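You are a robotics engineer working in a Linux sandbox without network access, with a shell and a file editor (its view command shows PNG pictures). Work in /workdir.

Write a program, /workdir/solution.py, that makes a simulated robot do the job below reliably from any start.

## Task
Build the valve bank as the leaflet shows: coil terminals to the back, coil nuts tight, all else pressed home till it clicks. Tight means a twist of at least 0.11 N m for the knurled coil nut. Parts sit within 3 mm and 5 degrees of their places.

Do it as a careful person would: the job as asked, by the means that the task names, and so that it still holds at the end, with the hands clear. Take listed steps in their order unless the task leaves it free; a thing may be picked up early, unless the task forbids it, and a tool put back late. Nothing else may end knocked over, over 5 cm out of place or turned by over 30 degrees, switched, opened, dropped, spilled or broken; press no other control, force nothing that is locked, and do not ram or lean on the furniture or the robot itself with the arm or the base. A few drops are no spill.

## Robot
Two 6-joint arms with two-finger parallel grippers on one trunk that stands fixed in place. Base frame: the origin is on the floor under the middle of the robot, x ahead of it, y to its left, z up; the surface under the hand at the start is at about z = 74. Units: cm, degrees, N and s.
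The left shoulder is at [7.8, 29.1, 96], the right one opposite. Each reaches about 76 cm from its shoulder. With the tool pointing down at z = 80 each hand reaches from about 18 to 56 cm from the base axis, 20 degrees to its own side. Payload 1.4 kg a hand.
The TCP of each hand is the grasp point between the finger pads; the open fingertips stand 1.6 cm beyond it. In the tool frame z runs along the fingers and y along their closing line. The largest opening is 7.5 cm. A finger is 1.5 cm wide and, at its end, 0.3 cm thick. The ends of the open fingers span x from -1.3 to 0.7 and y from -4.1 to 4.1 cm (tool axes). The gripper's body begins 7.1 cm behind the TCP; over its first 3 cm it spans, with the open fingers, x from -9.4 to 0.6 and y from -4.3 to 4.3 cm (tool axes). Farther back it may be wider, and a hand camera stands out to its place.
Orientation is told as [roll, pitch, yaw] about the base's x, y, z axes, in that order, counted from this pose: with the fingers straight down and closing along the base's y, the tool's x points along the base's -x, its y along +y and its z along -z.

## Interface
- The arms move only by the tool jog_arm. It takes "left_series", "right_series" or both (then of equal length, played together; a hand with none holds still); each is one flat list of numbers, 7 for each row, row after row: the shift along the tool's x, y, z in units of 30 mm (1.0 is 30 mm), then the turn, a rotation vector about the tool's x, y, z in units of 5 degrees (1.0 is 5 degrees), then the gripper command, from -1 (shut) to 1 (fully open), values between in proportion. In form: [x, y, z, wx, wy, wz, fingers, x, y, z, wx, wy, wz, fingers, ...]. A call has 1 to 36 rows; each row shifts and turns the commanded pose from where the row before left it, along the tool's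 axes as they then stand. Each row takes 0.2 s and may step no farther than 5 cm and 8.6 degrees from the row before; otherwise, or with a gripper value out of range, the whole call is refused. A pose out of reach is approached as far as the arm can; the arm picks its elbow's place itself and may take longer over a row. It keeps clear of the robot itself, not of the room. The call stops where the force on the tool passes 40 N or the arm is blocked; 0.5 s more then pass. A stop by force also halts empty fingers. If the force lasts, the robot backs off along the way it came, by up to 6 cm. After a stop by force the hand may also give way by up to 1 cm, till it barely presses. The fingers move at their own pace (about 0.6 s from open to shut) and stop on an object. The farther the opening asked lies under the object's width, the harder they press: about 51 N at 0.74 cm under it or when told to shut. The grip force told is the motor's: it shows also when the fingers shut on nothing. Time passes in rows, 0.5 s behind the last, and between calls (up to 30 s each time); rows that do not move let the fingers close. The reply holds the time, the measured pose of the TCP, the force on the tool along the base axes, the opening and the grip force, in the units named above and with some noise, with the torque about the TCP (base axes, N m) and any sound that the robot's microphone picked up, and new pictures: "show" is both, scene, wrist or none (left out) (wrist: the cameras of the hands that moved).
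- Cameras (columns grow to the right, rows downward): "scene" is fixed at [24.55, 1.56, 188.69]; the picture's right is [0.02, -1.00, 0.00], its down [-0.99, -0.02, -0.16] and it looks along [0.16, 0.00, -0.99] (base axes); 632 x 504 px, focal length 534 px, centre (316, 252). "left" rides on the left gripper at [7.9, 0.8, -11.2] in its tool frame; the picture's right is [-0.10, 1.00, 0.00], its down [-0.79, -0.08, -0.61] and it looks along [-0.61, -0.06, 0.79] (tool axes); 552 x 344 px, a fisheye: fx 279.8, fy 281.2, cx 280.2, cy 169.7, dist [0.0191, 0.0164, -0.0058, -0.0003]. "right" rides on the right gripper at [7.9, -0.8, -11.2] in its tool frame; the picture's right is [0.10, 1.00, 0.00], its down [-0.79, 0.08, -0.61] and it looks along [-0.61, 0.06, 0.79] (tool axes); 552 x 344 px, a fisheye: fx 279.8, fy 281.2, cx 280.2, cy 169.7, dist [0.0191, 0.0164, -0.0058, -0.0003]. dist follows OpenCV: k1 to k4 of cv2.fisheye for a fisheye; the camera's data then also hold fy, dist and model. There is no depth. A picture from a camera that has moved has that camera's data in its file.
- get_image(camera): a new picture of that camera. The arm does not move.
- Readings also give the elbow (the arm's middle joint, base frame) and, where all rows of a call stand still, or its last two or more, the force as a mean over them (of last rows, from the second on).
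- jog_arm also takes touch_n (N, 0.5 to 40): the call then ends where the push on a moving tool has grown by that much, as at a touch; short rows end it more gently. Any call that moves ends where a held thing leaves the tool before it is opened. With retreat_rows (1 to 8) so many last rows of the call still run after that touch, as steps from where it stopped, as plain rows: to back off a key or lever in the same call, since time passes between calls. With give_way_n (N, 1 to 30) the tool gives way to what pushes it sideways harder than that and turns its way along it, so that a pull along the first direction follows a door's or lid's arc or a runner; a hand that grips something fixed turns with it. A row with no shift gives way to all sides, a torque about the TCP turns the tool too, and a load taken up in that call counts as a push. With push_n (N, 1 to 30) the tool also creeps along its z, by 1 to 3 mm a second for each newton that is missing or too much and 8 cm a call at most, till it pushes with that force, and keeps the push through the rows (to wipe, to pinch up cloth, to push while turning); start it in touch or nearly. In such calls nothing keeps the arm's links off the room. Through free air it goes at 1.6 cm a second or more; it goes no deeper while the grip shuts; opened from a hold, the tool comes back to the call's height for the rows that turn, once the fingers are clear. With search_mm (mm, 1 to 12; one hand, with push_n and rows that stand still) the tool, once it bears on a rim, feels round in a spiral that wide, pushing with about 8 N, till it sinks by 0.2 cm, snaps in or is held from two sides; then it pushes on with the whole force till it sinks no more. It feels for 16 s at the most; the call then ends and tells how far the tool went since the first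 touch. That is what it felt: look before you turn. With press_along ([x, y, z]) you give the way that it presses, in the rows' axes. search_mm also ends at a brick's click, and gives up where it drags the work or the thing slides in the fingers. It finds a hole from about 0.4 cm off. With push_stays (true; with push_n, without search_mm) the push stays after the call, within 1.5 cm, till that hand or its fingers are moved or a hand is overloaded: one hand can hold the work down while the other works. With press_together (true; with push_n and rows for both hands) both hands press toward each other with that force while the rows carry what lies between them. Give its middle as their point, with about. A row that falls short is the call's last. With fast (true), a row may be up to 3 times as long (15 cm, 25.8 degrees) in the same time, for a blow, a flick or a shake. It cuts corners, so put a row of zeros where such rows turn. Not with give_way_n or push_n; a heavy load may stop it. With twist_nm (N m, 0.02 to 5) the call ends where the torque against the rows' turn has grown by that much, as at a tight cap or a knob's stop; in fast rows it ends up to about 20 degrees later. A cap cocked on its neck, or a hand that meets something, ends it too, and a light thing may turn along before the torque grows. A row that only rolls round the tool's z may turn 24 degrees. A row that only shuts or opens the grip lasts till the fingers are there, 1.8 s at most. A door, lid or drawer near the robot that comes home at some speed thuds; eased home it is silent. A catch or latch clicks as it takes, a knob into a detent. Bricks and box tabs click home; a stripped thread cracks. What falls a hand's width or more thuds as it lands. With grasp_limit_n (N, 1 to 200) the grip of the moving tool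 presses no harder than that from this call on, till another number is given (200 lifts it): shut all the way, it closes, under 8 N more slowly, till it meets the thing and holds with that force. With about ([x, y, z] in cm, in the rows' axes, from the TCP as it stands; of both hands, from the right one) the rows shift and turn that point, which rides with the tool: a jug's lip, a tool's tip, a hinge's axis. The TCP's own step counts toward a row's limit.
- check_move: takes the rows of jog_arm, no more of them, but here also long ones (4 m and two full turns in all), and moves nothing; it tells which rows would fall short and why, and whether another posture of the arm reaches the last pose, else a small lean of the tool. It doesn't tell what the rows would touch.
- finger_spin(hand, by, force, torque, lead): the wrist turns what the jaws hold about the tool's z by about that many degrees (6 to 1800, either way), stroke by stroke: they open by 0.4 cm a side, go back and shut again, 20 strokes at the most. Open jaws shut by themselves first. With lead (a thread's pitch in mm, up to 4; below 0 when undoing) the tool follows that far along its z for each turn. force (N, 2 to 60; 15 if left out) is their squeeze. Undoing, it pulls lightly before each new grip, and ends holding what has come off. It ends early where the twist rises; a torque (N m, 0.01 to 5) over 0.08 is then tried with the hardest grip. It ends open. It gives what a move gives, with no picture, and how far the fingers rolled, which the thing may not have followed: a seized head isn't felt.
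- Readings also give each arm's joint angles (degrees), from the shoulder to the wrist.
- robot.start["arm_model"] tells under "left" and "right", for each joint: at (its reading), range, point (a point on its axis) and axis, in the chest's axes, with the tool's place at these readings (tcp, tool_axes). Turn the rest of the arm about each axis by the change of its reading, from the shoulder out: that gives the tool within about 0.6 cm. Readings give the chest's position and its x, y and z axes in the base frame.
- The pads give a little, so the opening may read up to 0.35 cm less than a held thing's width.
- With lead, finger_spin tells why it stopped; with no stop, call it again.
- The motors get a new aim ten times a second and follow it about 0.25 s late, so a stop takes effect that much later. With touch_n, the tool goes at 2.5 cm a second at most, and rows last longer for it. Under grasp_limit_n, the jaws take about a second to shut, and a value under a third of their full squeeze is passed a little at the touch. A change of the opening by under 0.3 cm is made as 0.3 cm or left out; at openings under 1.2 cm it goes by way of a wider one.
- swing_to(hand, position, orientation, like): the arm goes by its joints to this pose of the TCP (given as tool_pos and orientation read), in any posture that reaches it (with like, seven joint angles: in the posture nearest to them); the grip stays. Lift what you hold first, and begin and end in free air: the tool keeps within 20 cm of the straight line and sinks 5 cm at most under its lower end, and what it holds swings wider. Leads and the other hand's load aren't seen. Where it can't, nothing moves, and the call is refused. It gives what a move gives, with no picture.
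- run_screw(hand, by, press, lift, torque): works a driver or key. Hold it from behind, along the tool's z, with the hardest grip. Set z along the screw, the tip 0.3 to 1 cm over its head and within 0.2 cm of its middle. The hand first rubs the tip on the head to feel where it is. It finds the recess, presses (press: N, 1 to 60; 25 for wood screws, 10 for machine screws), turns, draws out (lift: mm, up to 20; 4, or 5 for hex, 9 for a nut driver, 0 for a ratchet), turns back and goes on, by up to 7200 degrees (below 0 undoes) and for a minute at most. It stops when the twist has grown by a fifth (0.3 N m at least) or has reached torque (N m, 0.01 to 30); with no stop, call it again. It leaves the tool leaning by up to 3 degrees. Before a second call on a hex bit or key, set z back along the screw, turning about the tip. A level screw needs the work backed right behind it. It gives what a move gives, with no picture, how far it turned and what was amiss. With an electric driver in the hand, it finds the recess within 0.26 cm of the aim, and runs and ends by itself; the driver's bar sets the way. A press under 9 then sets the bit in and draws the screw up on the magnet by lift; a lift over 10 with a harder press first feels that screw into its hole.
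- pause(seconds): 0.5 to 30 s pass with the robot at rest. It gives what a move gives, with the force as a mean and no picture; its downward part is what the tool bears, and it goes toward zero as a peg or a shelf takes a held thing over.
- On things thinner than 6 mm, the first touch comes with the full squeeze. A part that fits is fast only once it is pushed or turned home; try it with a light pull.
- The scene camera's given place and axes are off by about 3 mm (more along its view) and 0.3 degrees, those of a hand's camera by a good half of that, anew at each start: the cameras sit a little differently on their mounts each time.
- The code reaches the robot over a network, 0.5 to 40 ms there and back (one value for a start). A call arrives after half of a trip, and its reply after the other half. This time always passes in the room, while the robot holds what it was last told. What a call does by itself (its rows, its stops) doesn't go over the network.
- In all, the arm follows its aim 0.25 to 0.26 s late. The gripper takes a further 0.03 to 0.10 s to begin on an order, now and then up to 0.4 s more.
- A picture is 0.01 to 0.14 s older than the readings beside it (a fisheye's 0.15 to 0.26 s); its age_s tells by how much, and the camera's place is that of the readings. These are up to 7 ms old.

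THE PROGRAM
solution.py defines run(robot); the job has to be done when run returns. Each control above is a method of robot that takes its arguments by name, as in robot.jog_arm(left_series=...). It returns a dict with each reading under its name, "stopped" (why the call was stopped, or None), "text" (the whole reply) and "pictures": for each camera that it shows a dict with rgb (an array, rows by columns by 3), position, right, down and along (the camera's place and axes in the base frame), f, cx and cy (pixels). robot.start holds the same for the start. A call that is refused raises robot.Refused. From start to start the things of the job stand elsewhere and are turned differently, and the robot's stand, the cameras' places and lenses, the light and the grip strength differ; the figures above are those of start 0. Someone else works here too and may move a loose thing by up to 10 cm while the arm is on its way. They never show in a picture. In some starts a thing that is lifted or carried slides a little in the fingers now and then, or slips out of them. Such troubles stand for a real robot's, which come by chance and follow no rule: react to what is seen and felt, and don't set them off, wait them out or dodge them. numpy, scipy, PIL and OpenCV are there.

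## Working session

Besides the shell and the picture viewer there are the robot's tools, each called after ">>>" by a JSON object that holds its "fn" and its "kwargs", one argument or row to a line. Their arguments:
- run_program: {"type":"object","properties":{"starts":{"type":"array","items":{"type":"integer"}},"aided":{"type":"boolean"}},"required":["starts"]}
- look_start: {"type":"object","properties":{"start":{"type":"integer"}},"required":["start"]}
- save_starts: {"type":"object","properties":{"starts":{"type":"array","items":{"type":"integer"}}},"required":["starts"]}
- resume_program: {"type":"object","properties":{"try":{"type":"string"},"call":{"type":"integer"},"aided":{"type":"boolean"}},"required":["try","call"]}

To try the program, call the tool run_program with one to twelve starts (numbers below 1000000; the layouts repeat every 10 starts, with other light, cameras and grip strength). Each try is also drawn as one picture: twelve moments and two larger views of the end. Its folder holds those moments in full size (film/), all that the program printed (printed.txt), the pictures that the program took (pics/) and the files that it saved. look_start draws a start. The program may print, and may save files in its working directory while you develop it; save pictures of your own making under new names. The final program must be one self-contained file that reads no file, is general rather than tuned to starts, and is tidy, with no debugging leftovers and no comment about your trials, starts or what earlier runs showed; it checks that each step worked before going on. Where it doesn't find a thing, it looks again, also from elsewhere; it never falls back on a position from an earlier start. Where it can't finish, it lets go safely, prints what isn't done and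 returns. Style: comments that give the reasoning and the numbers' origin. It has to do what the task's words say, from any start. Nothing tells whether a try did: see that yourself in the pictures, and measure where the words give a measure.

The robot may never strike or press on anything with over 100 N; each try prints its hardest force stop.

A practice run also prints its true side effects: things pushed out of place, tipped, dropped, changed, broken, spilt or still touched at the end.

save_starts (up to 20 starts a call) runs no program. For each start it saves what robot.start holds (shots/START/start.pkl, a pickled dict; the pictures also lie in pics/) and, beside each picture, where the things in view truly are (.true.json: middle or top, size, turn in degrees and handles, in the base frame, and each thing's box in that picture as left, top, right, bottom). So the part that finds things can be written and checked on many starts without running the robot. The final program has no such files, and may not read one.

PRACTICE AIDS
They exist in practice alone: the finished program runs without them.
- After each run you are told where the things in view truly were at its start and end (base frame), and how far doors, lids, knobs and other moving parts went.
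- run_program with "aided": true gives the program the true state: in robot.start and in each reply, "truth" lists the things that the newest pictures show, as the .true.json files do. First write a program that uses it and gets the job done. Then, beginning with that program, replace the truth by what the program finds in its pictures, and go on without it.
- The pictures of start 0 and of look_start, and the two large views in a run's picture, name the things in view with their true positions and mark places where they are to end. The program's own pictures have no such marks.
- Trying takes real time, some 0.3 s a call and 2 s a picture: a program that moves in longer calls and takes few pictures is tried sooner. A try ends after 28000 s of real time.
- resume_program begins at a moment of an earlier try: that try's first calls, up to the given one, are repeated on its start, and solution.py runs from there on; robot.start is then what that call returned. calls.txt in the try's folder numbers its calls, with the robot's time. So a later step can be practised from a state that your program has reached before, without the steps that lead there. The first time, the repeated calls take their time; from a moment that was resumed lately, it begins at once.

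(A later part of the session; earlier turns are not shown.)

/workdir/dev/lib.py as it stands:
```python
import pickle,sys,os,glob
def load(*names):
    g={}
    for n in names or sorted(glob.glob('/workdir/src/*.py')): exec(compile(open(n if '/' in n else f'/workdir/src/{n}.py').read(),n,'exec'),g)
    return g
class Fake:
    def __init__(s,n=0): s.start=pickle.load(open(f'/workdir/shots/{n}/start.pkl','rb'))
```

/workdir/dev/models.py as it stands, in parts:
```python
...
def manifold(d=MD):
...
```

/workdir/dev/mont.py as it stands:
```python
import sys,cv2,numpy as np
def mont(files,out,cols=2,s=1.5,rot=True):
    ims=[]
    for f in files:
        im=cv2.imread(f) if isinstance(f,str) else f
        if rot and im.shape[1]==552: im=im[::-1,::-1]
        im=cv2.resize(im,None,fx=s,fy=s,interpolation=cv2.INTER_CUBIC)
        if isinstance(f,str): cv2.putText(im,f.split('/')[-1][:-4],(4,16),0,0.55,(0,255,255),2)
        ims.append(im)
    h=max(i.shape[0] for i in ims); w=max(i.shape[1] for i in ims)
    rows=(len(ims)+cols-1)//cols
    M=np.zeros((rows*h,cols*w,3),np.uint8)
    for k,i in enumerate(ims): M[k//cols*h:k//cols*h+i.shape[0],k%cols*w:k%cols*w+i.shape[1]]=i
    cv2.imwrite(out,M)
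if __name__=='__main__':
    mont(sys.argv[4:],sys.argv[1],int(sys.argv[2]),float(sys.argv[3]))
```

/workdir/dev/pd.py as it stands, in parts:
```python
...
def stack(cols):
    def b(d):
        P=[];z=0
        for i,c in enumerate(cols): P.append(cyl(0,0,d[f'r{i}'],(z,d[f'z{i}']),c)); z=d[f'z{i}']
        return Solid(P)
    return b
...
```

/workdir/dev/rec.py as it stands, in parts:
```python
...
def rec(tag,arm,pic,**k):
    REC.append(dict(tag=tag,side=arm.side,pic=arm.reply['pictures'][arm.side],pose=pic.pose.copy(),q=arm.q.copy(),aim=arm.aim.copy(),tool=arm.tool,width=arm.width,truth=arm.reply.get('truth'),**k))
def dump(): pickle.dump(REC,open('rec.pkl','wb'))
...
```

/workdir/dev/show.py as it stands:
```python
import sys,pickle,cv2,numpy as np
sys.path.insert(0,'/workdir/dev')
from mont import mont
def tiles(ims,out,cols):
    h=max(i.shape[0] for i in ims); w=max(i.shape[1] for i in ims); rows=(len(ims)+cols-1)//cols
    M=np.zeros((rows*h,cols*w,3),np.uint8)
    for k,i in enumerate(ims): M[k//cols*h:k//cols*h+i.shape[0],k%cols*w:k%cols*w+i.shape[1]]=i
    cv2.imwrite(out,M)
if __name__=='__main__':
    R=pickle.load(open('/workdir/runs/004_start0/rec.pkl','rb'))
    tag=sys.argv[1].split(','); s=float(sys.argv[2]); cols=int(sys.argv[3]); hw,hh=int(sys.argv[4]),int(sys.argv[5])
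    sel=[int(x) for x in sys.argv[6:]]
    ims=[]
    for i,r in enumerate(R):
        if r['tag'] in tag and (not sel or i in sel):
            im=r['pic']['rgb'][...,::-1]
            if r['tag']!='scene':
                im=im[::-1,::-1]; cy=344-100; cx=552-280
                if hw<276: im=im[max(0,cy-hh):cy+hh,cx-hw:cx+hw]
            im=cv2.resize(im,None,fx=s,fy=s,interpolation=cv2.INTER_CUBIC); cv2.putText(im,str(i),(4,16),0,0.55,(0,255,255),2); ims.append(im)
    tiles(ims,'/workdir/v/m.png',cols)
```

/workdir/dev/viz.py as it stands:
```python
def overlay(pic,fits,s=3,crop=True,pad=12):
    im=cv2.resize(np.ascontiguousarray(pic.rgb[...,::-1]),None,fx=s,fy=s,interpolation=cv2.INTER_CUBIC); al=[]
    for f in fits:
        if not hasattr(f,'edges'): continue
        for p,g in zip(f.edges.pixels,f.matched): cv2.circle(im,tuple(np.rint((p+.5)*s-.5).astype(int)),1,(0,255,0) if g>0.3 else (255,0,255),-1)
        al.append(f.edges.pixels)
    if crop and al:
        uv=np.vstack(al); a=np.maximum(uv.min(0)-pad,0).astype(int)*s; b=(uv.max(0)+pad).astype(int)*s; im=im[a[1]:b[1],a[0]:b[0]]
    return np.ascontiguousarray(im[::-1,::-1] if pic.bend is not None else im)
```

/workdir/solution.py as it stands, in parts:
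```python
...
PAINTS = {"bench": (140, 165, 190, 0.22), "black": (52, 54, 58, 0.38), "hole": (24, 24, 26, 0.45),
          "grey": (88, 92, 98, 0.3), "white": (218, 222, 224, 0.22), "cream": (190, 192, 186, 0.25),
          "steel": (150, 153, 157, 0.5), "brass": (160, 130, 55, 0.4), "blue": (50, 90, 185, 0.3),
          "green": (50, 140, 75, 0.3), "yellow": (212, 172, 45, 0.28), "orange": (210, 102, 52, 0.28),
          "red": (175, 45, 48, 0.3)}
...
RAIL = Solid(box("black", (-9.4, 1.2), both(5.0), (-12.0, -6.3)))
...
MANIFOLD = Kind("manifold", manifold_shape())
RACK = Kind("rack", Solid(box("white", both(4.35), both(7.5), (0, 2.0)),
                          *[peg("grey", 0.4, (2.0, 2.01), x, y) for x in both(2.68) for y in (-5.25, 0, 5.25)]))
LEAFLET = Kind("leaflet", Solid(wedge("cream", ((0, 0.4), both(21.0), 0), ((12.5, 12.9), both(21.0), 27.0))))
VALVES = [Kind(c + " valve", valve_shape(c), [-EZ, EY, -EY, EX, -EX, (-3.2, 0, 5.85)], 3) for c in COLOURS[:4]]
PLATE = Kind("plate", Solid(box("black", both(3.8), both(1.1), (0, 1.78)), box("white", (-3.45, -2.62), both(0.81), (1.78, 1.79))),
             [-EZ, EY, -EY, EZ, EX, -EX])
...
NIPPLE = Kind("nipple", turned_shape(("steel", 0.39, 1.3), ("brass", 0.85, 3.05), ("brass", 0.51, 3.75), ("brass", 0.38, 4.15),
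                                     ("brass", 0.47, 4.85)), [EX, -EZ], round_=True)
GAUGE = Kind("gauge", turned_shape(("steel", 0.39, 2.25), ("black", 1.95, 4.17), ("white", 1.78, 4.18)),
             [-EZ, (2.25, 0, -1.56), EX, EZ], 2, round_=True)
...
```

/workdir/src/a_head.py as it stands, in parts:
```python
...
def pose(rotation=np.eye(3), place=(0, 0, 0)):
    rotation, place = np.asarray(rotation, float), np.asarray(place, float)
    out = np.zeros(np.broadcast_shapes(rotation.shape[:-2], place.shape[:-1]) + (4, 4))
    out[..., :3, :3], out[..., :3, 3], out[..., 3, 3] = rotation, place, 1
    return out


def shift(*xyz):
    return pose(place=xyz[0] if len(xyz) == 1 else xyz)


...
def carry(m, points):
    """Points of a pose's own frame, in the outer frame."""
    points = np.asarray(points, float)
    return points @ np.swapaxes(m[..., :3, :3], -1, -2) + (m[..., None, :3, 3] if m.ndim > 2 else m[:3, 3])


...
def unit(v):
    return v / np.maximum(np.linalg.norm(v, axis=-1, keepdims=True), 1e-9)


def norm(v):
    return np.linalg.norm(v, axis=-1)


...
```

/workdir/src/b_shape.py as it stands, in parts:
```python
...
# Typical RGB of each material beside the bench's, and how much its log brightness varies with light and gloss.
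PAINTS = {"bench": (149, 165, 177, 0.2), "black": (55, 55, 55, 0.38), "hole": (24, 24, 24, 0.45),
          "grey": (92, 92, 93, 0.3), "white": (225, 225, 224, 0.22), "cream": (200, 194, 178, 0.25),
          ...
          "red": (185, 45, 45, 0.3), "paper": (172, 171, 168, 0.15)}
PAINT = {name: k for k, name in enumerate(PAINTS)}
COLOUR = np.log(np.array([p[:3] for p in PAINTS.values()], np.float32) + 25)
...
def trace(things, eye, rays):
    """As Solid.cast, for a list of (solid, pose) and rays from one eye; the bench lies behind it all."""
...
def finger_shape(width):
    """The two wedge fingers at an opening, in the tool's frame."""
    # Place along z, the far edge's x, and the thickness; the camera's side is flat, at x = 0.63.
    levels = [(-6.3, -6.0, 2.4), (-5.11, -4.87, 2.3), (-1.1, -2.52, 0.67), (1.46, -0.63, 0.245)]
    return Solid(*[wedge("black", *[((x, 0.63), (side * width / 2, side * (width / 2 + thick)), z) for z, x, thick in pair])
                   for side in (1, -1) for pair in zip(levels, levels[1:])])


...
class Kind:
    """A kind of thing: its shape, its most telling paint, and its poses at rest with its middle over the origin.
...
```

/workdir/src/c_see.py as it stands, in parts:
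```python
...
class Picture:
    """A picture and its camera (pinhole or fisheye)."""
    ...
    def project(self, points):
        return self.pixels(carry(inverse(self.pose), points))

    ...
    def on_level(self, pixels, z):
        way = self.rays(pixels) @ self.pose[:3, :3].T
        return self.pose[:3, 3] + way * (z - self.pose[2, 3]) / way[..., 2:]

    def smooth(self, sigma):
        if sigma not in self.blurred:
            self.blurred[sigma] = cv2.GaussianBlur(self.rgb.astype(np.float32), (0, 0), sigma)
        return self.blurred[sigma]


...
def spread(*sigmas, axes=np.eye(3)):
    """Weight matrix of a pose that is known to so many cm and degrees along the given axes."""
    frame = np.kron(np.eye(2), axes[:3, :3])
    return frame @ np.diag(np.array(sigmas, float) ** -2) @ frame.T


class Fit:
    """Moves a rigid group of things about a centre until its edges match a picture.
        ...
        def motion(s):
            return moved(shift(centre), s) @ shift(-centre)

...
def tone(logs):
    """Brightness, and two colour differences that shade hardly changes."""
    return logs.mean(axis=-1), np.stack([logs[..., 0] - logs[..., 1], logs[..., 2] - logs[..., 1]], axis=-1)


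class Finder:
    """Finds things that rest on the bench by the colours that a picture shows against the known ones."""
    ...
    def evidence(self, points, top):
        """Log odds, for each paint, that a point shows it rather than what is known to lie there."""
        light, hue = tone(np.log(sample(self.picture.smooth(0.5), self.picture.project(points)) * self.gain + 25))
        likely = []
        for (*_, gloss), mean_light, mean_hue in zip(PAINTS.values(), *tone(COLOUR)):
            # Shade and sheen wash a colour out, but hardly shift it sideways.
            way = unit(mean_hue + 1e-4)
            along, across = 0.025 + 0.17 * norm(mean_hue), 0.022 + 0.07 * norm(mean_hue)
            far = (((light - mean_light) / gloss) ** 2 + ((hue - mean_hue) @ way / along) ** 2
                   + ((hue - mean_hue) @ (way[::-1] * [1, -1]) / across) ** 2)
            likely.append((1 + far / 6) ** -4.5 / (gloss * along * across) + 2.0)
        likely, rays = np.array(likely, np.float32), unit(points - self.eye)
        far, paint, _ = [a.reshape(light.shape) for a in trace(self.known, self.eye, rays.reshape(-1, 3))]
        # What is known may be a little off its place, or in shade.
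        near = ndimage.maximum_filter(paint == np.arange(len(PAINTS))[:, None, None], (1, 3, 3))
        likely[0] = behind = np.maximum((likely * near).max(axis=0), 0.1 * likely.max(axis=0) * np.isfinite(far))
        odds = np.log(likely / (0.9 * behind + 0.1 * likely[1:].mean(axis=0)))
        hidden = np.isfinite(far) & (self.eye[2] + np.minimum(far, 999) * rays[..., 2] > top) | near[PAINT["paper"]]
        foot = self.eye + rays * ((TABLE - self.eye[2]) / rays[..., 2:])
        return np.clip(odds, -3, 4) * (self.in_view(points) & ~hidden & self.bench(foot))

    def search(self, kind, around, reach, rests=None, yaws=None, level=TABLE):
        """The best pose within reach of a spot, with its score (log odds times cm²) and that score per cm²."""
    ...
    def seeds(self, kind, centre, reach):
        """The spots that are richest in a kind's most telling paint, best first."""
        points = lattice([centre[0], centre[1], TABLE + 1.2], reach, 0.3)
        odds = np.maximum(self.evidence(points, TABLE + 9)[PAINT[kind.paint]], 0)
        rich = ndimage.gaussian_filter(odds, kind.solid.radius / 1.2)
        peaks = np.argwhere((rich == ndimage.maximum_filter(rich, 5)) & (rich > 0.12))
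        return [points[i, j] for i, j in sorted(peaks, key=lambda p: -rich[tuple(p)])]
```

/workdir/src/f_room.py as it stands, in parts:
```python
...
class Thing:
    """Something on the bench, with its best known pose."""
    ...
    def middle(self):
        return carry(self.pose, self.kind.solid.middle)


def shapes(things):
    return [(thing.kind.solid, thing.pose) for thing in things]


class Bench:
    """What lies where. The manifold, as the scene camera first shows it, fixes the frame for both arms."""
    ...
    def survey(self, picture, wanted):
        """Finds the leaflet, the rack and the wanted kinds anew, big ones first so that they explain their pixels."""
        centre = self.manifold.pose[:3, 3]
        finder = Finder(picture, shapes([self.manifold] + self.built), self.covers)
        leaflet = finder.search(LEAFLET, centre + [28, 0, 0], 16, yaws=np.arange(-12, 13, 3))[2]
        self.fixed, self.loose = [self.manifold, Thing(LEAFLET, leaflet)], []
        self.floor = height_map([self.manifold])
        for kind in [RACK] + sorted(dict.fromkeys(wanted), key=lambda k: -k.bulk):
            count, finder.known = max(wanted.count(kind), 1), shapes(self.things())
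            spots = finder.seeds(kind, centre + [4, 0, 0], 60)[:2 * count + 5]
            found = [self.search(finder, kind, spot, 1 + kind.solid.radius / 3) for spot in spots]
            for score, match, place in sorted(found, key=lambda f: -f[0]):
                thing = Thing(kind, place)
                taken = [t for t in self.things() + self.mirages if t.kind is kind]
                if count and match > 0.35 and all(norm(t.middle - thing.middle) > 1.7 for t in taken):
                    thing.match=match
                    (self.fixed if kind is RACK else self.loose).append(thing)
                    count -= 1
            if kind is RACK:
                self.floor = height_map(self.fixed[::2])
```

View /workdir/v/m.png

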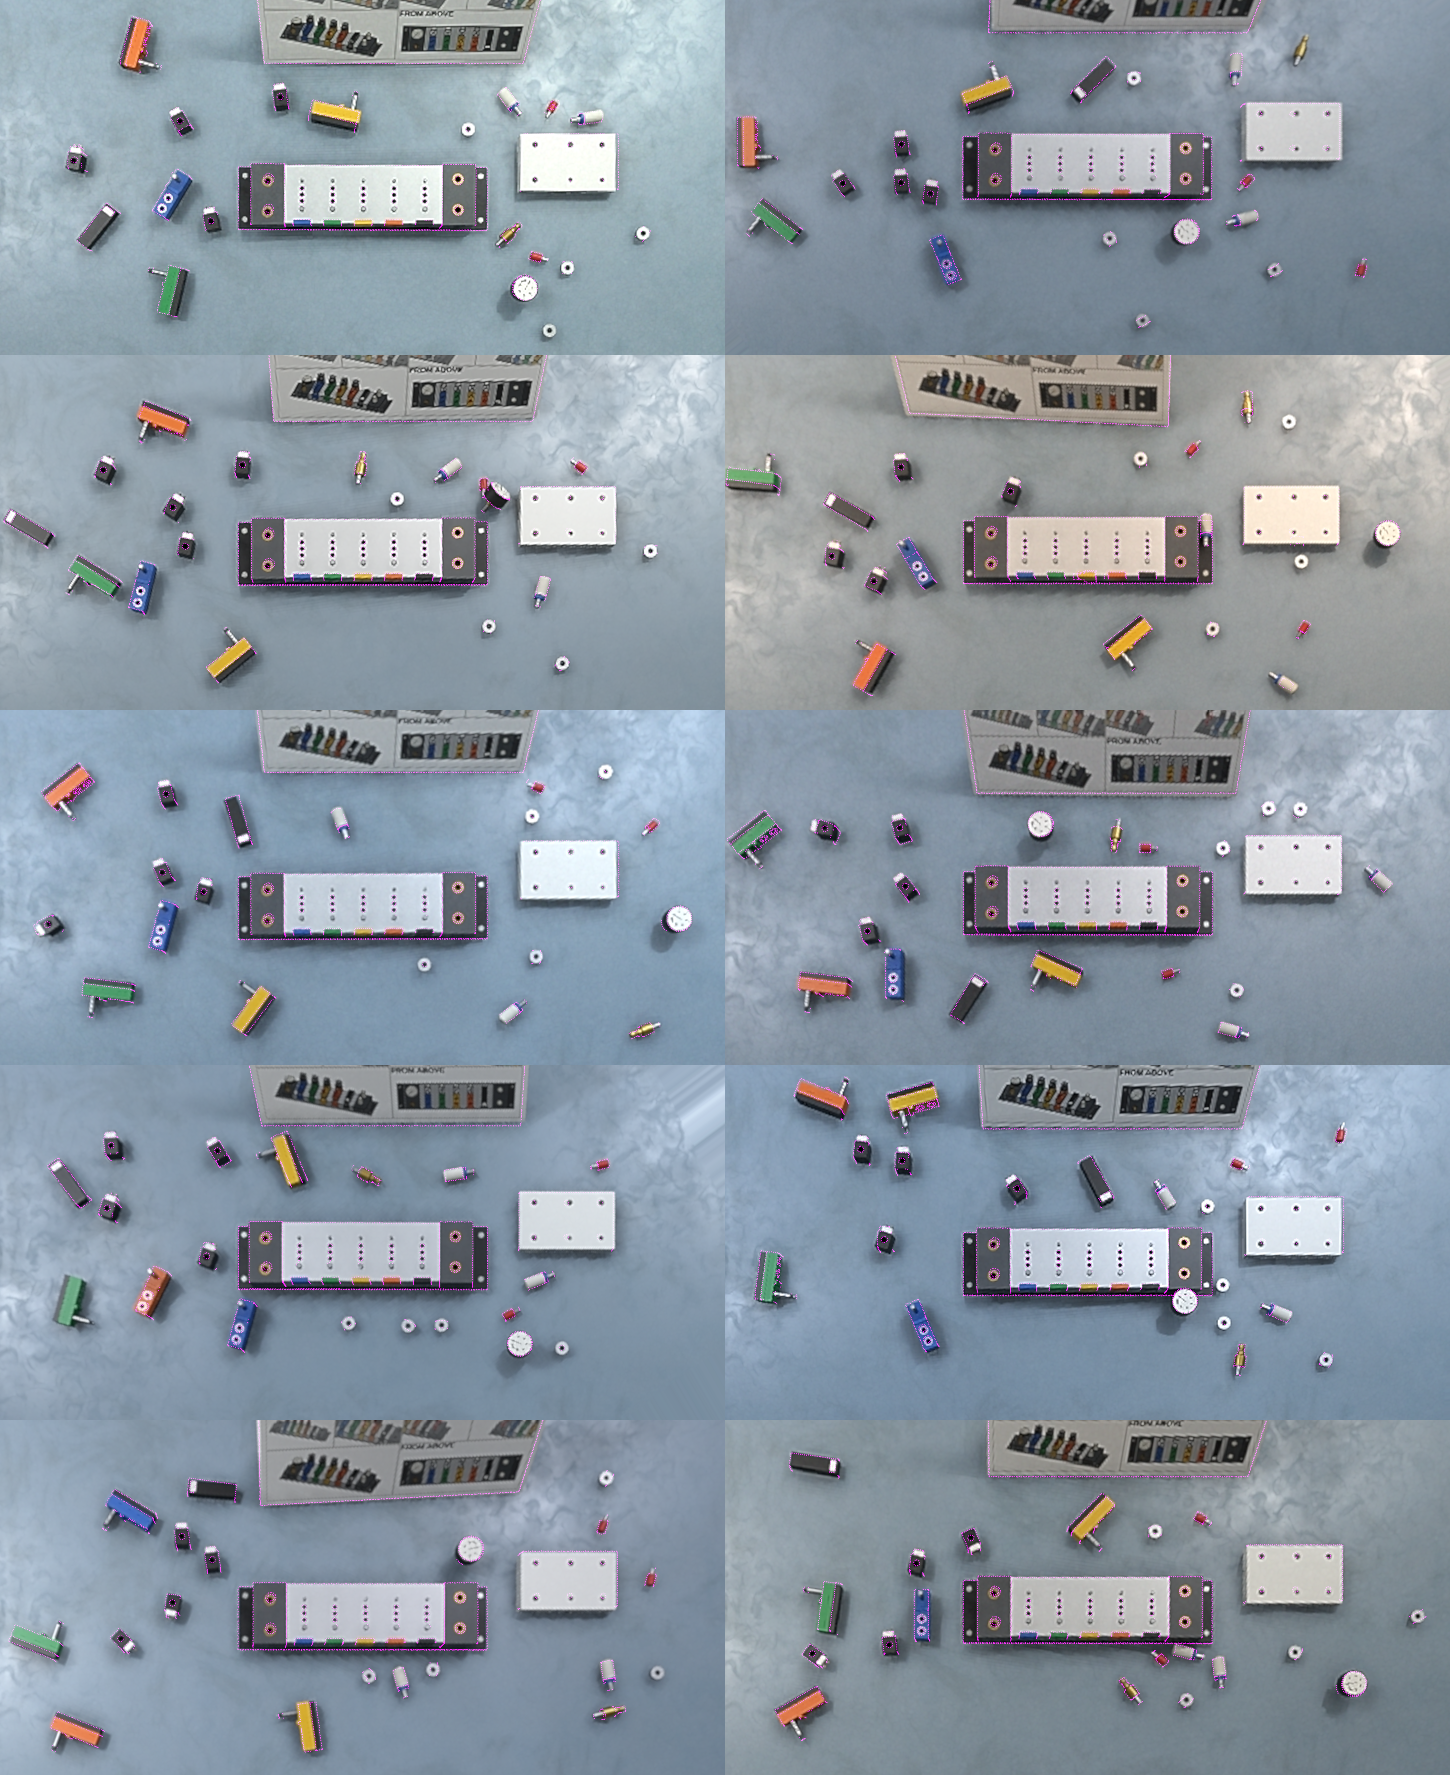

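```bash
cd /workdir/dev; cat > s7.py <<'E'
from lib import *
globals().update(load('a_head','b_shape','c_see','f_room'))
np.set_printoptions(precision=2,suppress=True,linewidth=200)
K={k.name:k for k in VALVES+[PLATE,NIPPLE,GAUGE,COIL_KIND,NUT_KIND,STOPPER,SILENCER,MANIFOLD,RACK,LEAFLET]}
D={}
def collect(tag,p,things,F,only):
    u=np.stack(np.meshgrid(np.arange(p.rgb.shape[1]),np.arange(p.rgb.shape[0])),-1).reshape(-1,2).astype(float)
    rays=p.rays(u)@p.pose[:3,:3].T; far0=trace(shapes(things),p.pose[:3,3],rays)[0]
    l,h=tone(np.log(p.smooth(.5).reshape(-1,3)*F.gain+25))
    for t in only:
        far,pa,_=trace(shapes([t]),p.pose[:3,3],rays); ok=np.isfinite(far)&(far<=far0+1e-6)
        ok=cv2.erode(ok.reshape(p.rgb.shape[:2]).astype(np.uint8),np.ones((3,3))).ravel()>0
        for k in np.unique(pa[ok]): D.setdefault((list(PAINTS)[k],t.kind.name.split()[-1],tag),[]).append(np.c_[l,h][ok&(pa==k)])
for n in range(10):
    r=pickle.load(open(f'../runs/007_start{n}/rec.pkl','rb'))[0]; p=Picture(r['pic']); B=Bench(p)
    T=r['truth']; T=T['things'] if isinstance(T,dict) else T
    things=[Thing(K[a],m) for a,m in pickle.load(open(f'lay{n}.pkl','rb')) if a!='nut']
    d=np.median([t.middle-min((np.array(x['centre']) for x in T),key=lambda c:norm(c-t.middle)) for t in things if t.kind in (COIL_KIND,GAUGE,STOPPER,PLATE)],0)*[1,1,0]
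    things+=[Thing(NUT_KIND,shift(np.array(x['centre'])+d-[0,0,.6])) for x in T if 'nut' in x['name']]
    for t in things[3:]:
        f=Fit(p,shapes([t]),shapes([o for o in things if o is not t]),t.middle,spread(.4,.4,.01,.01,.01,6),reach=4,spacing=1.5); t.pose=f.motion@t.pose
    pickle.dump([(t.kind.name,t.pose) for t in things],open(f'lay{n}b.pkl','wb'))
    collect('s',p,things,Finder(p,shapes(things),B.covers),things[:1]+things[3:])
    if n==0: things0,B0=things,B
R=pickle.load(open('../runs/004_start0/rec.pkl','rb'))
names=dict(nip=NIPPLE,stop=STOPPER,gauge=GAUGE,nut=NUT_KIND,sil=SILENCER,green=VALVES[1],blue=VALVES[0],coil=COIL_KIND,plate=PLATE,yellow=VALVES[2],orange=VALVES[3])
for i,r in enumerate(R):
    if r['tag'] not in names: continue
    p=Picture(r['pic'],r['pose']); kind=names[r['tag']]
    c=p.on_level(p.centre+[0,-70],75); t=min([t for t in things0 if t.kind is kind],key=lambda t:norm(t.middle-c))
    hand=[(finger_shape(r['width']),r['tool']),(RAIL,r['tool'])]; others=shapes([o for o in things0 if o is not t])+hand
    F=Finder(p,others,B0.covers); sc,ma,m=F.search(kind,t.middle,2.0)
    f=Fit(p,[(kind.solid,m)],others,carry(m,kind.solid.middle),spread(.3,.3,.3,1,1,6),reach=8,spacing=2.5); m=f.motion@m
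    print(i,r['tag'],round(ma,1),round(f.share,2),np.argmax(kind.downs@-m[2,:3]),(carry(m,kind.solid.middle)-t.middle).round(1),end='; ')
    if f.share>.4: tt=Thing(kind,m); collect('h',p,[tt,Thing(Kind('f','black',hand[0][0]),r['tool'])],F,[tt])
print()
for k in sorted(D):
    v=np.vstack(D[k])
    if len(v)<60: continue
    q=np.percentile(v,[16,50,84],axis=0); m=q[1]; rgb=np.exp(m[0]-(m[1]+m[2])/3+np.array([m[1],0,m[2]]))-25
    print(k,len(v),rgb.round(),'sd',(q[2]-q[0])/2,'corr',np.corrcoef(v.T)[0,1:].round(1))
pickle.dump(D,open('paints.pkl','wb'))
E
python3 s7.py
```

```text
1 nip 1.8 0.63 0 [ 0.1 -0.1 -0.1]; 2 nip 2.1 0.57 0 [ 0.3 -0.2 -0.2]; 3 nip 1.8 0.67 0 [-0.   0.  -0.3]; 4 nip 2.0 0.41 0 [ 0.3 -0.3 -0. ]; 5 nip 1.9 0.66 0 [-0.1  0.1 -0.2]; 6 nip 1.1 0.6 0 [ 0.  -0.1 -0. ]; 7 nip 1.8 0.33 0 [ 0.1 -0.4 -0.2]; 8 nip 1.5 0.75 0 [-0.1  0.1 -0.1]; 9 nip 2.1 0.38 0 [-0.1 -0.2 -0.1]; 10 stop 1.8 0.71 0 [ 0.1 -0.3 -0.1]; 11 stop 2.0 0.72 0 [ 0.4 -0.4 -0.1]; 12 stop 2.2 0.64 0 [ 0.1 -0.2 -0.1]; 13 stop 2.1 0.59 0 [ 0.3 -0.4 -0.1]; 14 stop 2.3 0.69 0 [ 0.   0.1 -0.1]; 15 gauge 2.2 0.82 0 [ 0.4 -0.3 -0.2]; 16 gauge 1.7 0.79 0 [ 0.1 -0.3 -0.2]; 17 gauge 1.8 1.0 0 [ 0.1 -0.4 -0.2]; 18 nut 1.7 0.63 0 [-0.1  0.3 -0.1]; 19 nut 1.0 0.5 0 [ 0.1  0.2 -0. ]; 20 nut 1.2 0.67 0 [-0.1  0.5 -0.1]; 21 nut 0.8 0.69 0 [ 0.3  0.1 -0.2]; 22 nut 0.8 0.54 0 [ 0.1  0.8 -0.1]; 23 nut 0.3 0.68 0 [-0.4  0.2 -0. ]; 24 nut -0.0 0.26 1 [-0.9 -0.3  0.3]; 25 nut -0.1 0.23 1 [-0.8  1.4  0.2]; 26 sil 1.1 0.48 0 [-0.6 -0.2 -0.1]; 27 sil 0.8 0.68 0 [-0.1 -0.8  0. ]; 28 sil 0.7 0.56 0 [-0.2  0.5 -0. ]; 49 green 2.2 0.5 1 [-0.9  0.4  0.2]; 50 green 2.1 0.69 1 [-0.7 -0.  -0.2]; 51 green 2.0 0.79 1 [-0.3  0.2 -0.5]; 52 green 2.0 0.86 1 [-0.6  0.1 -0.4]; 53 green 1.8 0.77 1 [-0.3  0.1 -0.4]; 54 green 1.2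 0.64 1 [-1.1 -0.1  0. ]; 55 green 0.9 0.84 1 [-0.4  0.1 -0.5]; 56 green 2.6 0.68 1 [-0.6  0.4  0.1]; 57 blue 2.0 0.82 0 [-0.3  0.3 -0.5]; 58 blue 1.8 0.9 0 [-0.2  0.1 -0.6]; 59 blue 1.5 0.81 0 [-0.1  0.4 -0.6]; 60 blue 1.4 0.82 0 [-0.3  0.  -0.6]; 61 blue 1.4 0.85 0 [-0.1  0.3 -0.7]; 62 blue 1.4 0.9 0 [-0.3  0.3 -0.6]; 63 blue 1.4 0.93 0 [-0.3  0.4 -0.6]; 64 blue 0.5 0.87 0 [-0.1  0.4 -0.6]; 65 coil 2.4 0.88 0 [-0.4  0.2 -0.7]; 66 coil 1.7 0.78 0 [-0.2  0.6 -0.4]; 67 coil 2.3 0.76 0 [-0.3 -0.1 -0.5]; 68 coil 1.9 0.96 0 [-0.2  0.6 -0.6]; 69 coil 1.5 0.48 0 [-1.7  0.1  0. ]; 70 coil 1.4 0.49 0 [-1.  -0.7 -0. ]; 71 coil 1.4 0.47 0 [-1.1  0.9  0.1]; 75 plate 2.1 0.93 0 [-0.5  0.5 -0.5]; 76 plate 2.4 0.87 0 [-0.6  0.2 -0.6]; 77 plate 2.2 0.77 0 [-0.4  0.7 -0.2]; 78 plate 2.3 0.97 0 [-0.5  0.2 -0.6]; 79 plate 2.2 0.86 0 [-0.4  0.4 -0.6]; 80 plate 1.5 0.67 0 [-1.2  0.4 -0.2]; 81 plate 1.4 1.0 0 [-0.6  0.3 -0.5]; 82 plate 1.1 0.83 0 [-0.9  0.8 -0.3]; 83 yellow 0.5 0.7 1 [-0.3  0.6 -0.4]; 84 yellow 1.1 0.56 1 [-0.9  0.5 -0.1]; 85 orange 1.2 0.49 1 [-1.5  0.3 -0. ]; 
('black', 'coil', 'h') 14056 [40. 43. 44.] sd [0.34 0.05 0.04] corr [ 0.3 -0.3]
('black', 'coil', 's') 3473 [66. 67. 68.] sd [0.29 0.03 0.03] corr [ 0.7 -0.7]
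('black', 'gauge', 'h') 3083 [30. 34. 37.] sd [0.2  0.04 0.03] corr [ 0.7 -0.5]
('black', 'gauge', 's') 409 [50. 50. 50.] sd [0.47 0.04 0.03] corr [ 0.4 -0.4]
('black', 'manifold', 's') 8784 [57. 58. 59.] sd [0.34 0.03 0.03] corr [ 0.4 -0.4]
('black', 'plate', 'h') 34475 [44. 45. 46.] sd [0.37 0.04 0.03] corr [ 0.3 -0.2]
('black', 'plate', 's') 2314 [79. 80. 81.] sd [0.27 0.02 0.02] corr [ 0.7 -0.6]
('black', 'valve', 'h') 31993 [40. 44. 46.] sd [0.35 0.06 0.05] corr [ 0.2 -0.3]
('black', 'valve', 's') 3173 [74. 74. 70.] sd [0.25 0.13 0.13] corr [ 0.1 -0.1]
('blue', 'manifold', 's') 597 [ 69.  98. 157.] sd [0.35 0.1  0.09] corr [ 0.6 -0.5]
('blue', 'silencer', 'h') 710 [ 37.  62. 109.] sd [0.28 0.13 0.1 ] corr [ 0.2 -0.2]
('blue', 'silencer', 's') 215 [ 86. 103. 143.] sd [0.2  0.08 0.1 ] corr [ 0.6 -0.4]
('blue', 'valve', 'h') 26910 [ 50.  86. 150.] sd [0.25 0.12 0.07] corr [ 0.5 -0.5]
('blue', 'valve', 's') 2308 [ 71. 103. 170.] sd [0.18 0.07 0.05] corr [ 0.6 -0.6]
('brass', 'coil', 'h') 187 [76. 71. 48.] sd [0.19 0.04 0.11] corr [-0.2  0.4]
('brass', 'manifold', 's') 1005 [154. 136. 102.] sd [0.26 0.04 0.09] corr [-0.4  0.2]
('brass', 'nipple', 'h') 7089 [100.  83.  41.] sd [0.27 0.05 0.1 ] corr [0.1 0. ]
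('brass', 'nipple', 's') 434 [163. 139.  81.] sd [0.38 0.04 0.12] corr [-0.2  0.3]
('cream', 'silencer', 'h') 2853 [130. 131. 126.] sd [0.45 0.02 0.02] corr [0.6 0. ]
('cream', 'silencer', 's') 1141 [217. 213. 203.] sd [0.13 0.01 0.01] corr [-0.1  0.3]
('green', 'manifold', 's') 602 [ 71. 131.  92.] sd [0.38 0.16 0.1 ] corr [0.6 0.2]
('green', 'valve', 'h') 32217 [ 46. 128.  73.] sd [0.22 0.24 0.12] corr [0.5 0.4]
('green', 'valve', 's') 2362 [ 97. 171. 119.] sd [0.13 0.09 0.05] corr [0.6 0.2]
('grey', 'manifold', 's') 17836 [ 98. 100. 102.] sd [0.08 0.01 0.01] corr [ 0.6 -0.4]
('hole', 'coil', 'h') 1113 [10. 11. 11.] sd [0.31 0.03 0.03] corr [ 0.  -0.1]
('hole', 'coil', 's') 504 [19. 19. 20.] sd [0.37 0.02 0.02] corr [ 0.1 -0. ]
('hole', 'manifold', 's') 601 [89. 72. 43.] sd [0.65 0.05 0.14] corr [-0.5 -0. ]
('hole', 'nut', 'h') 759 [33. 36. 37.] sd [0.21 0.03 0.03] corr [ 0.5 -0.2]
('hole', 'nut', 's') 398 [110. 111. 113.] sd [0.42 0.02 0.02] corr [ 0.6 -0.4]
('hole', 'valve', 'h') 1920 [18. 41. 78.] sd [0.41 0.22 0.41] corr [ 0.2 -0.2]
('hole', 'valve', 's') 227 [73. 79. 97.] sd [0.49 0.13 0.22] corr [ 0.2 -0.2]
('orange', 'manifold', 's') 599 [194. 116.  83.] sd [0.4  0.11 0.11] corr [-0.3  0.2]
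('orange', 'valve', 'h') 2730 [191. 115.  71.] sd [0.3  0.1  0.18] corr [-0.4 -0.1]
('orange', 'valve', 's') 2783 [238. 135.  89.] sd [0.14 0.06 0.1 ] corr [-0.3  0.1]
('red', 'stopper', 'h') 2653 [143.  43.  40.] sd [0.23 0.13 0.03] corr [ 0.  -0.1]
('red', 'stopper', 's') 370 [172.  70.  68.] sd [0.2  0.12 0.02] corr [-0.6  0. ]
('steel', 'gauge', 'h') 103 [45. 53. 60.] sd [0.12 0.02 0.01] corr [0.4 0.1]
('steel', 'manifold', 's') 928 [160. 161. 162.] sd [0.16 0.01 0.01] corr [ 0.5 -0.1]
('steel', 'nipple', 'h') 1545 [94. 96. 97.] sd [0.27 0.04 0.04] corr [0.3 0.1]
('steel', 'nut', 'h') 4655 [ 99. 101. 102.] sd [0.36 0.05 0.04] corr [0.6 0. ]
('steel', 'nut', 's') 1189 [221. 222. 223.] sd [0.18 0.02 0.01] corr [ 0.4 -0.3]
('steel', 'silencer', 'h') 548 [89. 94. 99.] sd [0.31 0.05 0.04] corr [ 0.6 -0.4]
('steel', 'silencer', 's') 86 [172. 176. 183.] sd [0.27 0.03 0.07] corr [ 0.5 -0.4]
('steel', 'stopper', 'h') 545 [102. 102. 104.] sd [0.31 0.04 0.02] corr [-0.2 -0.1]
('steel', 'valve', 'h') 7238 [84. 90. 93.] sd [0.34 0.1  0.14] corr [ 0.7 -0.4]
('steel', 'valve', 's') 560 [131. 135. 137.] sd [0.4  0.11 0.17] corr [ 0.5 -0.6]
('white', 'coil', 'h') 2321 [195. 193. 189.] sd [0.18 0.02 0.02] corr [ 0.6 -0. ]
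('white', 'coil', 's') 472 [254. 252. 248.] sd [0.14 0.01 0.01] corr [ 0.2 -0.2]
('white', 'gauge', 'h') 5739 [189. 187. 181.] sd [0.18 0.01 0.01] corr [0.7 0.5]
('white', 'gauge', 's') 1669 [251. 247. 238.] sd [0.08 0.01 0.01] corr [ 0. -0.]
('white', 'manifold', 's') 39219 [224. 224. 224.] sd [0.04 0.01 0.01] corr [ 0.4 -0.2]
('white', 'plate', 'h') 2147 [204. 200. 194.] sd [0.09 0.01 0.01] corr [0.4 0.1]
('white', 'plate', 's') 225 [253. 250. 245.] sd [0.09 0.02 0.02] corr [ 0.1 -0.2]
('white', 'valve', 'h') 3702 [116. 129. 146.] sd [0.35 0.11 0.15] corr [0.8 0.2]
('white', 'valve', 's') 437 [160. 172. 197.] sd [0.42 0.13 0.17] corr [-0.1  0.6]
('yellow', 'manifold', 's') 539 [209. 176.  93.] sd [0.41 0.04 0.19] corr [-0.   0.3]
('yellow', 'valve', 'h') 4600 [221. 185.  78.] sd [0.06 0.04 0.28] corr [-0.5  0.6]
('yellow', 'valve', 's') 2482 [234. 188.  61.] sd [0.07 0.02 0.18] corr [ 0.1 -0.1]
```

```bash
cd /workdir; python3 - <<'E'
s=open('src/b_shape.py').read()
a=s.index('PAINTS = {'); b=s.index('PAINT = {name')
s=s[:a]+'''PAINTS = {"bench": (149, 165, 177, 0.2), "black": (52, 53, 54, 0.42), "hole": (28, 28, 28, 0.65),
          "grey": (92, 93, 94, 0.3), "white": (220, 219, 215, 0.25), "cream": (188, 185, 176, 0.33),
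          "steel": (150, 151, 152, 0.48), "brass": (132, 111, 58, 0.42), "blue": (60, 95, 162, 0.28),
          "green": (68, 148, 93, 0.28), "yellow": (228, 186, 66, 0.24), "orange": (220, 122, 76, 0.26),
          "red": (160, 55, 52, 0.28), "paper": (172, 171, 168, 0.15)}
'''+s[b:]
open('src/b_shape.py','w').write(s)
s=open('src/c_see.py').read()
s=s.replace('''            way = unit(mean_hue + 1e-4)
            along, across = 0.025 + 0.17 * norm(mean_hue), 0.022 + 0.07 * norm(mean_hue)''','''            way, grain = unit(mean_hue + 1e-4), 0.01 + 2.5 / np.exp(mean_light)
            along, across = np.hypot(grain, 0.26 * norm(mean_hue)), np.hypot(grain, 0.08 * norm(mean_hue))''')
s=s.replace('''        rich = ndimage.gaussian_filter(odds, kind.solid.radius / 1.2)
''','''        # Taking off the wider surroundings keeps patches of glare from ranking high.
        rich = np.subtract(*[ndimage.gaussian_filter(odds, kind.solid.radius * k) for k in (1.2, 4)])
''')
s=s.replace("(rich > 0.12))","(rich > 0.05))")
open('src/c_see.py','w').write(s)
s=open('src/f_room.py').read()
s=s.replace("[:2 * count + 5]","[:5 * count + 2]")
open('src/f_room.py','w').write(s)
E
cd dev; python3 s6.py 0 1 2 3 4 5 6 7 8 9
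```

```text
[('orange valve', 69.2), ('coil', 18.0), ('yellow valve', 69.2), ('stopper', 2.8), ('green valve', 69.2), ('gauge', 34.0), ('plate', 29.8), ('nut', 3.8), ('silencer', 9.2), ('blue valve', 69.2), ('nipple', 8.0)]
0 19 11  blu0:2.4/0.7 gre1:2.9/0.6 yel1:2.6/0.5 ora1:2.4/0.7 gau0:2.7/0.6 pla0:1.9/0.9 coi0:2.8/0.6 coi0:2.8/0.7 coi0:2.4/0.7 coi0:1.8/0.9 sil0:2.2/-1.0 sil0:2.0/-1.0 nip0:2.5/-1.0 nut0:1.9/0.6 nut0:1.4/0.6 nut1:1.5/0.7 nut0:0.9/0.5 sto0:2.2/0.6 sto0:2.4/0.4
1 19 12  blu0:2.9/0.4 gre1:2.5/0.4 yel1:2.8/0.6 ora1:2.1/0.7 gau0:2.9/0.5 pla0:2.0/0.7 coi0:3.1/0.5 coi0:2.9/0.3 coi0:2.8/0.4 coi0:2.6/0.5 sil0:1.9/-1.0 sil0:1.8/-1.0 nip0:1.6/-1.0 nut0:1.8/0.4 nut1:1.9/0.7 nut1:1.4/0.7 nut1:1.4/0.7 sto0:2.3/0.7 sto0:1.8/0.4
2 19 12  blu0:2.4/0.7 gre1:2.4/0.8 yel1:2.7/0.8 ora1:2.1/0.3 gau1:3.0/0.6 pla0:1.3/0.7 coi0:2.6/0.7 coi0:2.3/0.6 coi0:2.2/0.6 coi0:2.4/0.6 sil0:1.9/-1.0 sil0:1.6/-1.0 nip0:2.4/-1.0 nut0:1.4/0.6 nut1:1.3/0.7 nut1:1.3/0.7 nut0:1.0/0.6 sto0:2.2/0.5 sto0:1.9/0.7
3 19 12  blu0:2.1/0.7 gre1:2.2/0.5 yel1:2.3/0.7 ora1:2.9/0.6 gau0:1.7/0.8 pla0:1.5/0.5 coi0:2.5/0.6 coi0:2.1/0.6 coi0:1.9/0.7 coi0:2.0/0.6 sil0:1.4/-1.0 sil0:1.3/-1.0 nip0:1.7/-1.0 nut1:1.0/0.8 nut1:1.2/0.8 nut1:0.7/25.4!! nut1:0.7/27.9!! sto0:2.3/0.8 sto0:2.1/0.6
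4 19 11  blu0:2.2/0.5 gre1:2.5/0.8 yel1:2.7/0.6 ora1:2.2/0.7 gau0:2.6/0.4 pla0:2.3/0.7 coi0:2.5/0.5 coi0:2.5/0.6 coi0:2.3/0.6 coi0:1.7/0.6 sil0:2.3/-1.0 sil0:2.2/-1.0 nip0:2.7/-1.0 nut0:1.9/0.5 nut0:1.4/0.6 nut0:1.4/0.5 nut1:1.8/0.6 sto0:1.8/0.4 sto0:1.6/0.3
5 19 10  blu0:2.5/0.8 gre1:1.8/1.1 yel1:2.3/0.8 ora1:2.2/1.0 gau0:2.9/1.1 pla0:2.5/0.7 coi0:2.3/0.9 coi0:1.9/1.1 coi0:2.4/0.9 coi0:2.1/0.8 sil0:1.7/-1.0 sil0:1.6/-1.0 nip0:2.4/-1.0 nut0:1.9/1.1 nut0:1.7/1.0 nut1:2.0/1.0 nut1:1.7/0.9 sto0:2.3/0.8 sto0:2.1/1.0
6 19 9  blu0:2.4/0.5 gre1:1.5/0.6 yel1:2.4/0.6 ora0:2.0/0.7 gau0:2.8/0.4 pla0:1.0/0.4 coi0:2.1/0.6 coi0:2.4/0.6 coi0:1.9/0.6 coi0:2.0/0.4 sil0:1.9/-1.0 sil0:1.9/-1.0 nip0:2.1/-1.0 nut0:1.6/0.4 nut0:1.4/0.4 nut1:1.6/0.6 nut0:1.2/0.6 sto0:2.2/0.5 sto0:1.8/0.5
7 19 11  blu0:2.7/0.4 gre1:2.1/0.5 yel1:1.9/0.7 ora1:2.6/0.4 gau0:2.8/0.6 pla0:2.2/0.6 coi0:2.4/0.6 coi0:2.4/0.6 coi0:2.5/0.6 coi0:2.2/0.3 sil0:2.3/-1.0 sil0:2.1/-1.0 nip0:2.7/-1.0 nut0:1.5/0.3 nut0:1.4/0.4 nut0:1.3/0.3 nut1:1.3/12.9!! sto0:2.1/0.4 sto0:2.1/0.4
8 19 11  blu1:2.3/0.9 gre1:1.6/0.7 yel1:2.7/0.4 ora1:2.6/0.7 gau0:2.8/0.4 pla0:2.6/0.9 coi0:2.4/0.7 coi0:2.5/0.7 coi0:1.9/0.7 coi0:1.2/0.5 sil0:1.8/-1.0 sil0:1.8/-1.0 nip0:1.8/-1.0 nut1:1.4/0.5 nut1:1.3/0.5 nut1:1.2/0.5 nut1:0.7/0.5 sto0:2.1/0.4 sto0:1.8/0.4
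9 19 12  blu0:2.9/0.7 gre1:2.7/0.6 yel1:2.1/0.9 ora1:2.4/0.6 gau0:3.0/0.5 pla0:2.3/0.7 coi0:2.6/0.6 coi0:2.9/0.7 coi0:2.3/0.7 coi0:1.7/0.7 sil0:1.9/-1.0 sil0:1.8/-1.0 nip0:2.4/-1.0 nut0:1.8/0.8 nut1:1.6/0.7 nut1:1.4/0.8 nut1:1.3/0.8 sto0:2.5/0.8 sto0:2.1/0.9
```

```bash
cd /workdir/dev; cat > s8.py <<'E'
from lib import *
from show import tiles
globals().update(load('a_head','b_shape','c_see','f_room'))
np.set_printoptions(precision=2,suppress=True,linewidth=200)
K={k.name:k for k in VALVES+[PLATE,NIPPLE,GAUGE,COIL_KIND,NUT_KIND,STOPPER,SILENCER,MANIFOLD,RACK,LEAFLET]}
ims=[]
for n in (3,7,8,1):
    r=pickle.load(open(f'../runs/007_start{n}/rec.pkl','rb'))[0]; p=Picture(r['pic']); B=Bench(p)
    things=[Thing(K[a],m) for a,m in pickle.load(open(f'lay{n}.pkl','rb'))]
    F=Finder(p,shapes([t for t in things if t.kind is not NUT_KIND]),B.covers)
    S=np.array(F.seeds(NUT_KIND,B.manifold.pose[:3,3],60)); print(len(S),[t.middle[:2].round() for t in things if t.kind is NUT_KIND])
    for a,m in pickle.load(open(f'lay{n}b.pkl','rb')):
        if a=='nut':
            print(m[:2,3],np.argmin(norm(S-m[:3,3])),[np.round(F.search(NUT_KIND,m[:2,3],1,[k])[:2],1) for k in (0,1)])
            u=p.project(m[:3,3]).astype(int); ims.append(cv2.resize(p.rgb[u[1]-12:u[1]+12,u[0]-12:u[0]+12,::-1],None,fx=7,fy=7,interpolation=0))
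    print(sorted([(round(F.search(NUT_KIND,s,1.3,[0])[0],1),i,*s[:2].round()) for i,s in enumerate(S[:60])])[::-1][:7])
tiles(ims,'../v/m.png',8)
E
python3 s8.py | sed 's/np.float[0-9]*//g'
```

```text
110 [array([ 63., -10.]), array([ 36., -21.]), array([44.,  6.]), array([45., 10.])]
[63.01 -9.91] 1 [array([6. , 1.5]), array([6.2, 1.7])]
[ 35.81 -21.41] 0 [array([5.4, 1.5]), array([5.5, 1.9])]
[ 68.91 -33.61] 23 [array([-7.9, -1.9]), array([-4. , -1.5])]
[ 46.61 -35.51] 5 [array([-0.7, -0.2]), array([1.2, 0.4])]
[((5.9), 1, (63.0), (-10.0)), ((5.4), 0, (36.0), (-21.0)), ((2.1), 21, (90.0), (32.0)), ((1.9), 51, (87.0), (32.0)), ((1.9), 45, (88.0), (32.0)), ((1.7), 10, (49.0), (-35.0)), ((1.6), 40, (85.0), (31.0))]
96 [array([ 39., -39.]), array([ 45., -38.]), array([ 57., -36.]), array([ 65., -46.])]
[ 44.46 -38.38] 3 [array([5.6, 1.4]), array([5.4, 1.5])]
[ 57.01 -35.94] 4 [array([5.2, 1.2]), array([5.4, 1.4])]
[ 32.55 -54.76] 1 [array([5.3, 1.2]), array([6. , 1.7])]
[ 38.46 -38.58] 2 [array([5.8, 1.5]), array([6.1, 1.7])]
[((7.4), 0, (65.0), (-46.0)), ((6.0), 2, (38.0), (-39.0)), ((5.7), 3, (44.0), (-39.0)), ((5.5), 1, (32.0), (-54.0)), ((5.4), 4, (57.0), (-36.0)), ((3.7), 7, (67.0), (-42.0)), ((3.5), 14, (69.0), (-42.0))]
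104 [array([ 70., -56.]), array([ 40., -28.]), array([ 39., -18.]), array([ 39., -64.])]
[ 38.62 -18.29] 1 [array([5.2, 1.4]), array([6.5, 2.1])]
[ 39.2  -64.47] 3 [array([2.3, 0.5]), array([4.7, 1.5])]
[ 39.62 -28.59] 2 [array([5.8, 1.5]), array([6.9, 2. ])]
[ 70.28 -56.11] 0 [array([6. , 1.2]), array([7.5, 1.9])]
[((5.9), 0, (70.0), (-56.0)), ((5.8), 2, (40.0), (-28.0)), ((5.2), 1, (39.0), (-18.0)), ((2.4), 3, (39.0), (-64.0)), ((1.9), 53, (69.0), (-43.0)), ((1.9), 15, (42.0), (39.0)), ((1.9), 4, (44.0), (38.0))]
94 [array([67., -9.]), array([42., -5.]), array([ 29., -10.]), array([ 37., -31.])]
[ 36.68 -31.63] 3 [array([4.2, 1. ]), array([6.2, 1.8])]
[41.68 -5.33] 1 [array([6.6, 1.8]), array([7.2, 2.3])]
[ 28.58 -10.53] 2 [array([5.5, 1.4]), array([6.2, 1.9])]
[67.18 -9.13] 0 [array([8. , 1.9]), array([9.3, 2.4])]
[((8.2), 0, (67.0), (-9.0)), ((6.6), 1, (42.0), (-5.0)), ((5.5), 2, (28.0), (-10.0)), ((4.3), 3, (37.0), (-31.0)), ((2.8), 4, (88.0), (-34.0)), ((2.7), 5, (87.0), (-33.0)), ((2.6), 43, (70.0), (-24.0))]
```

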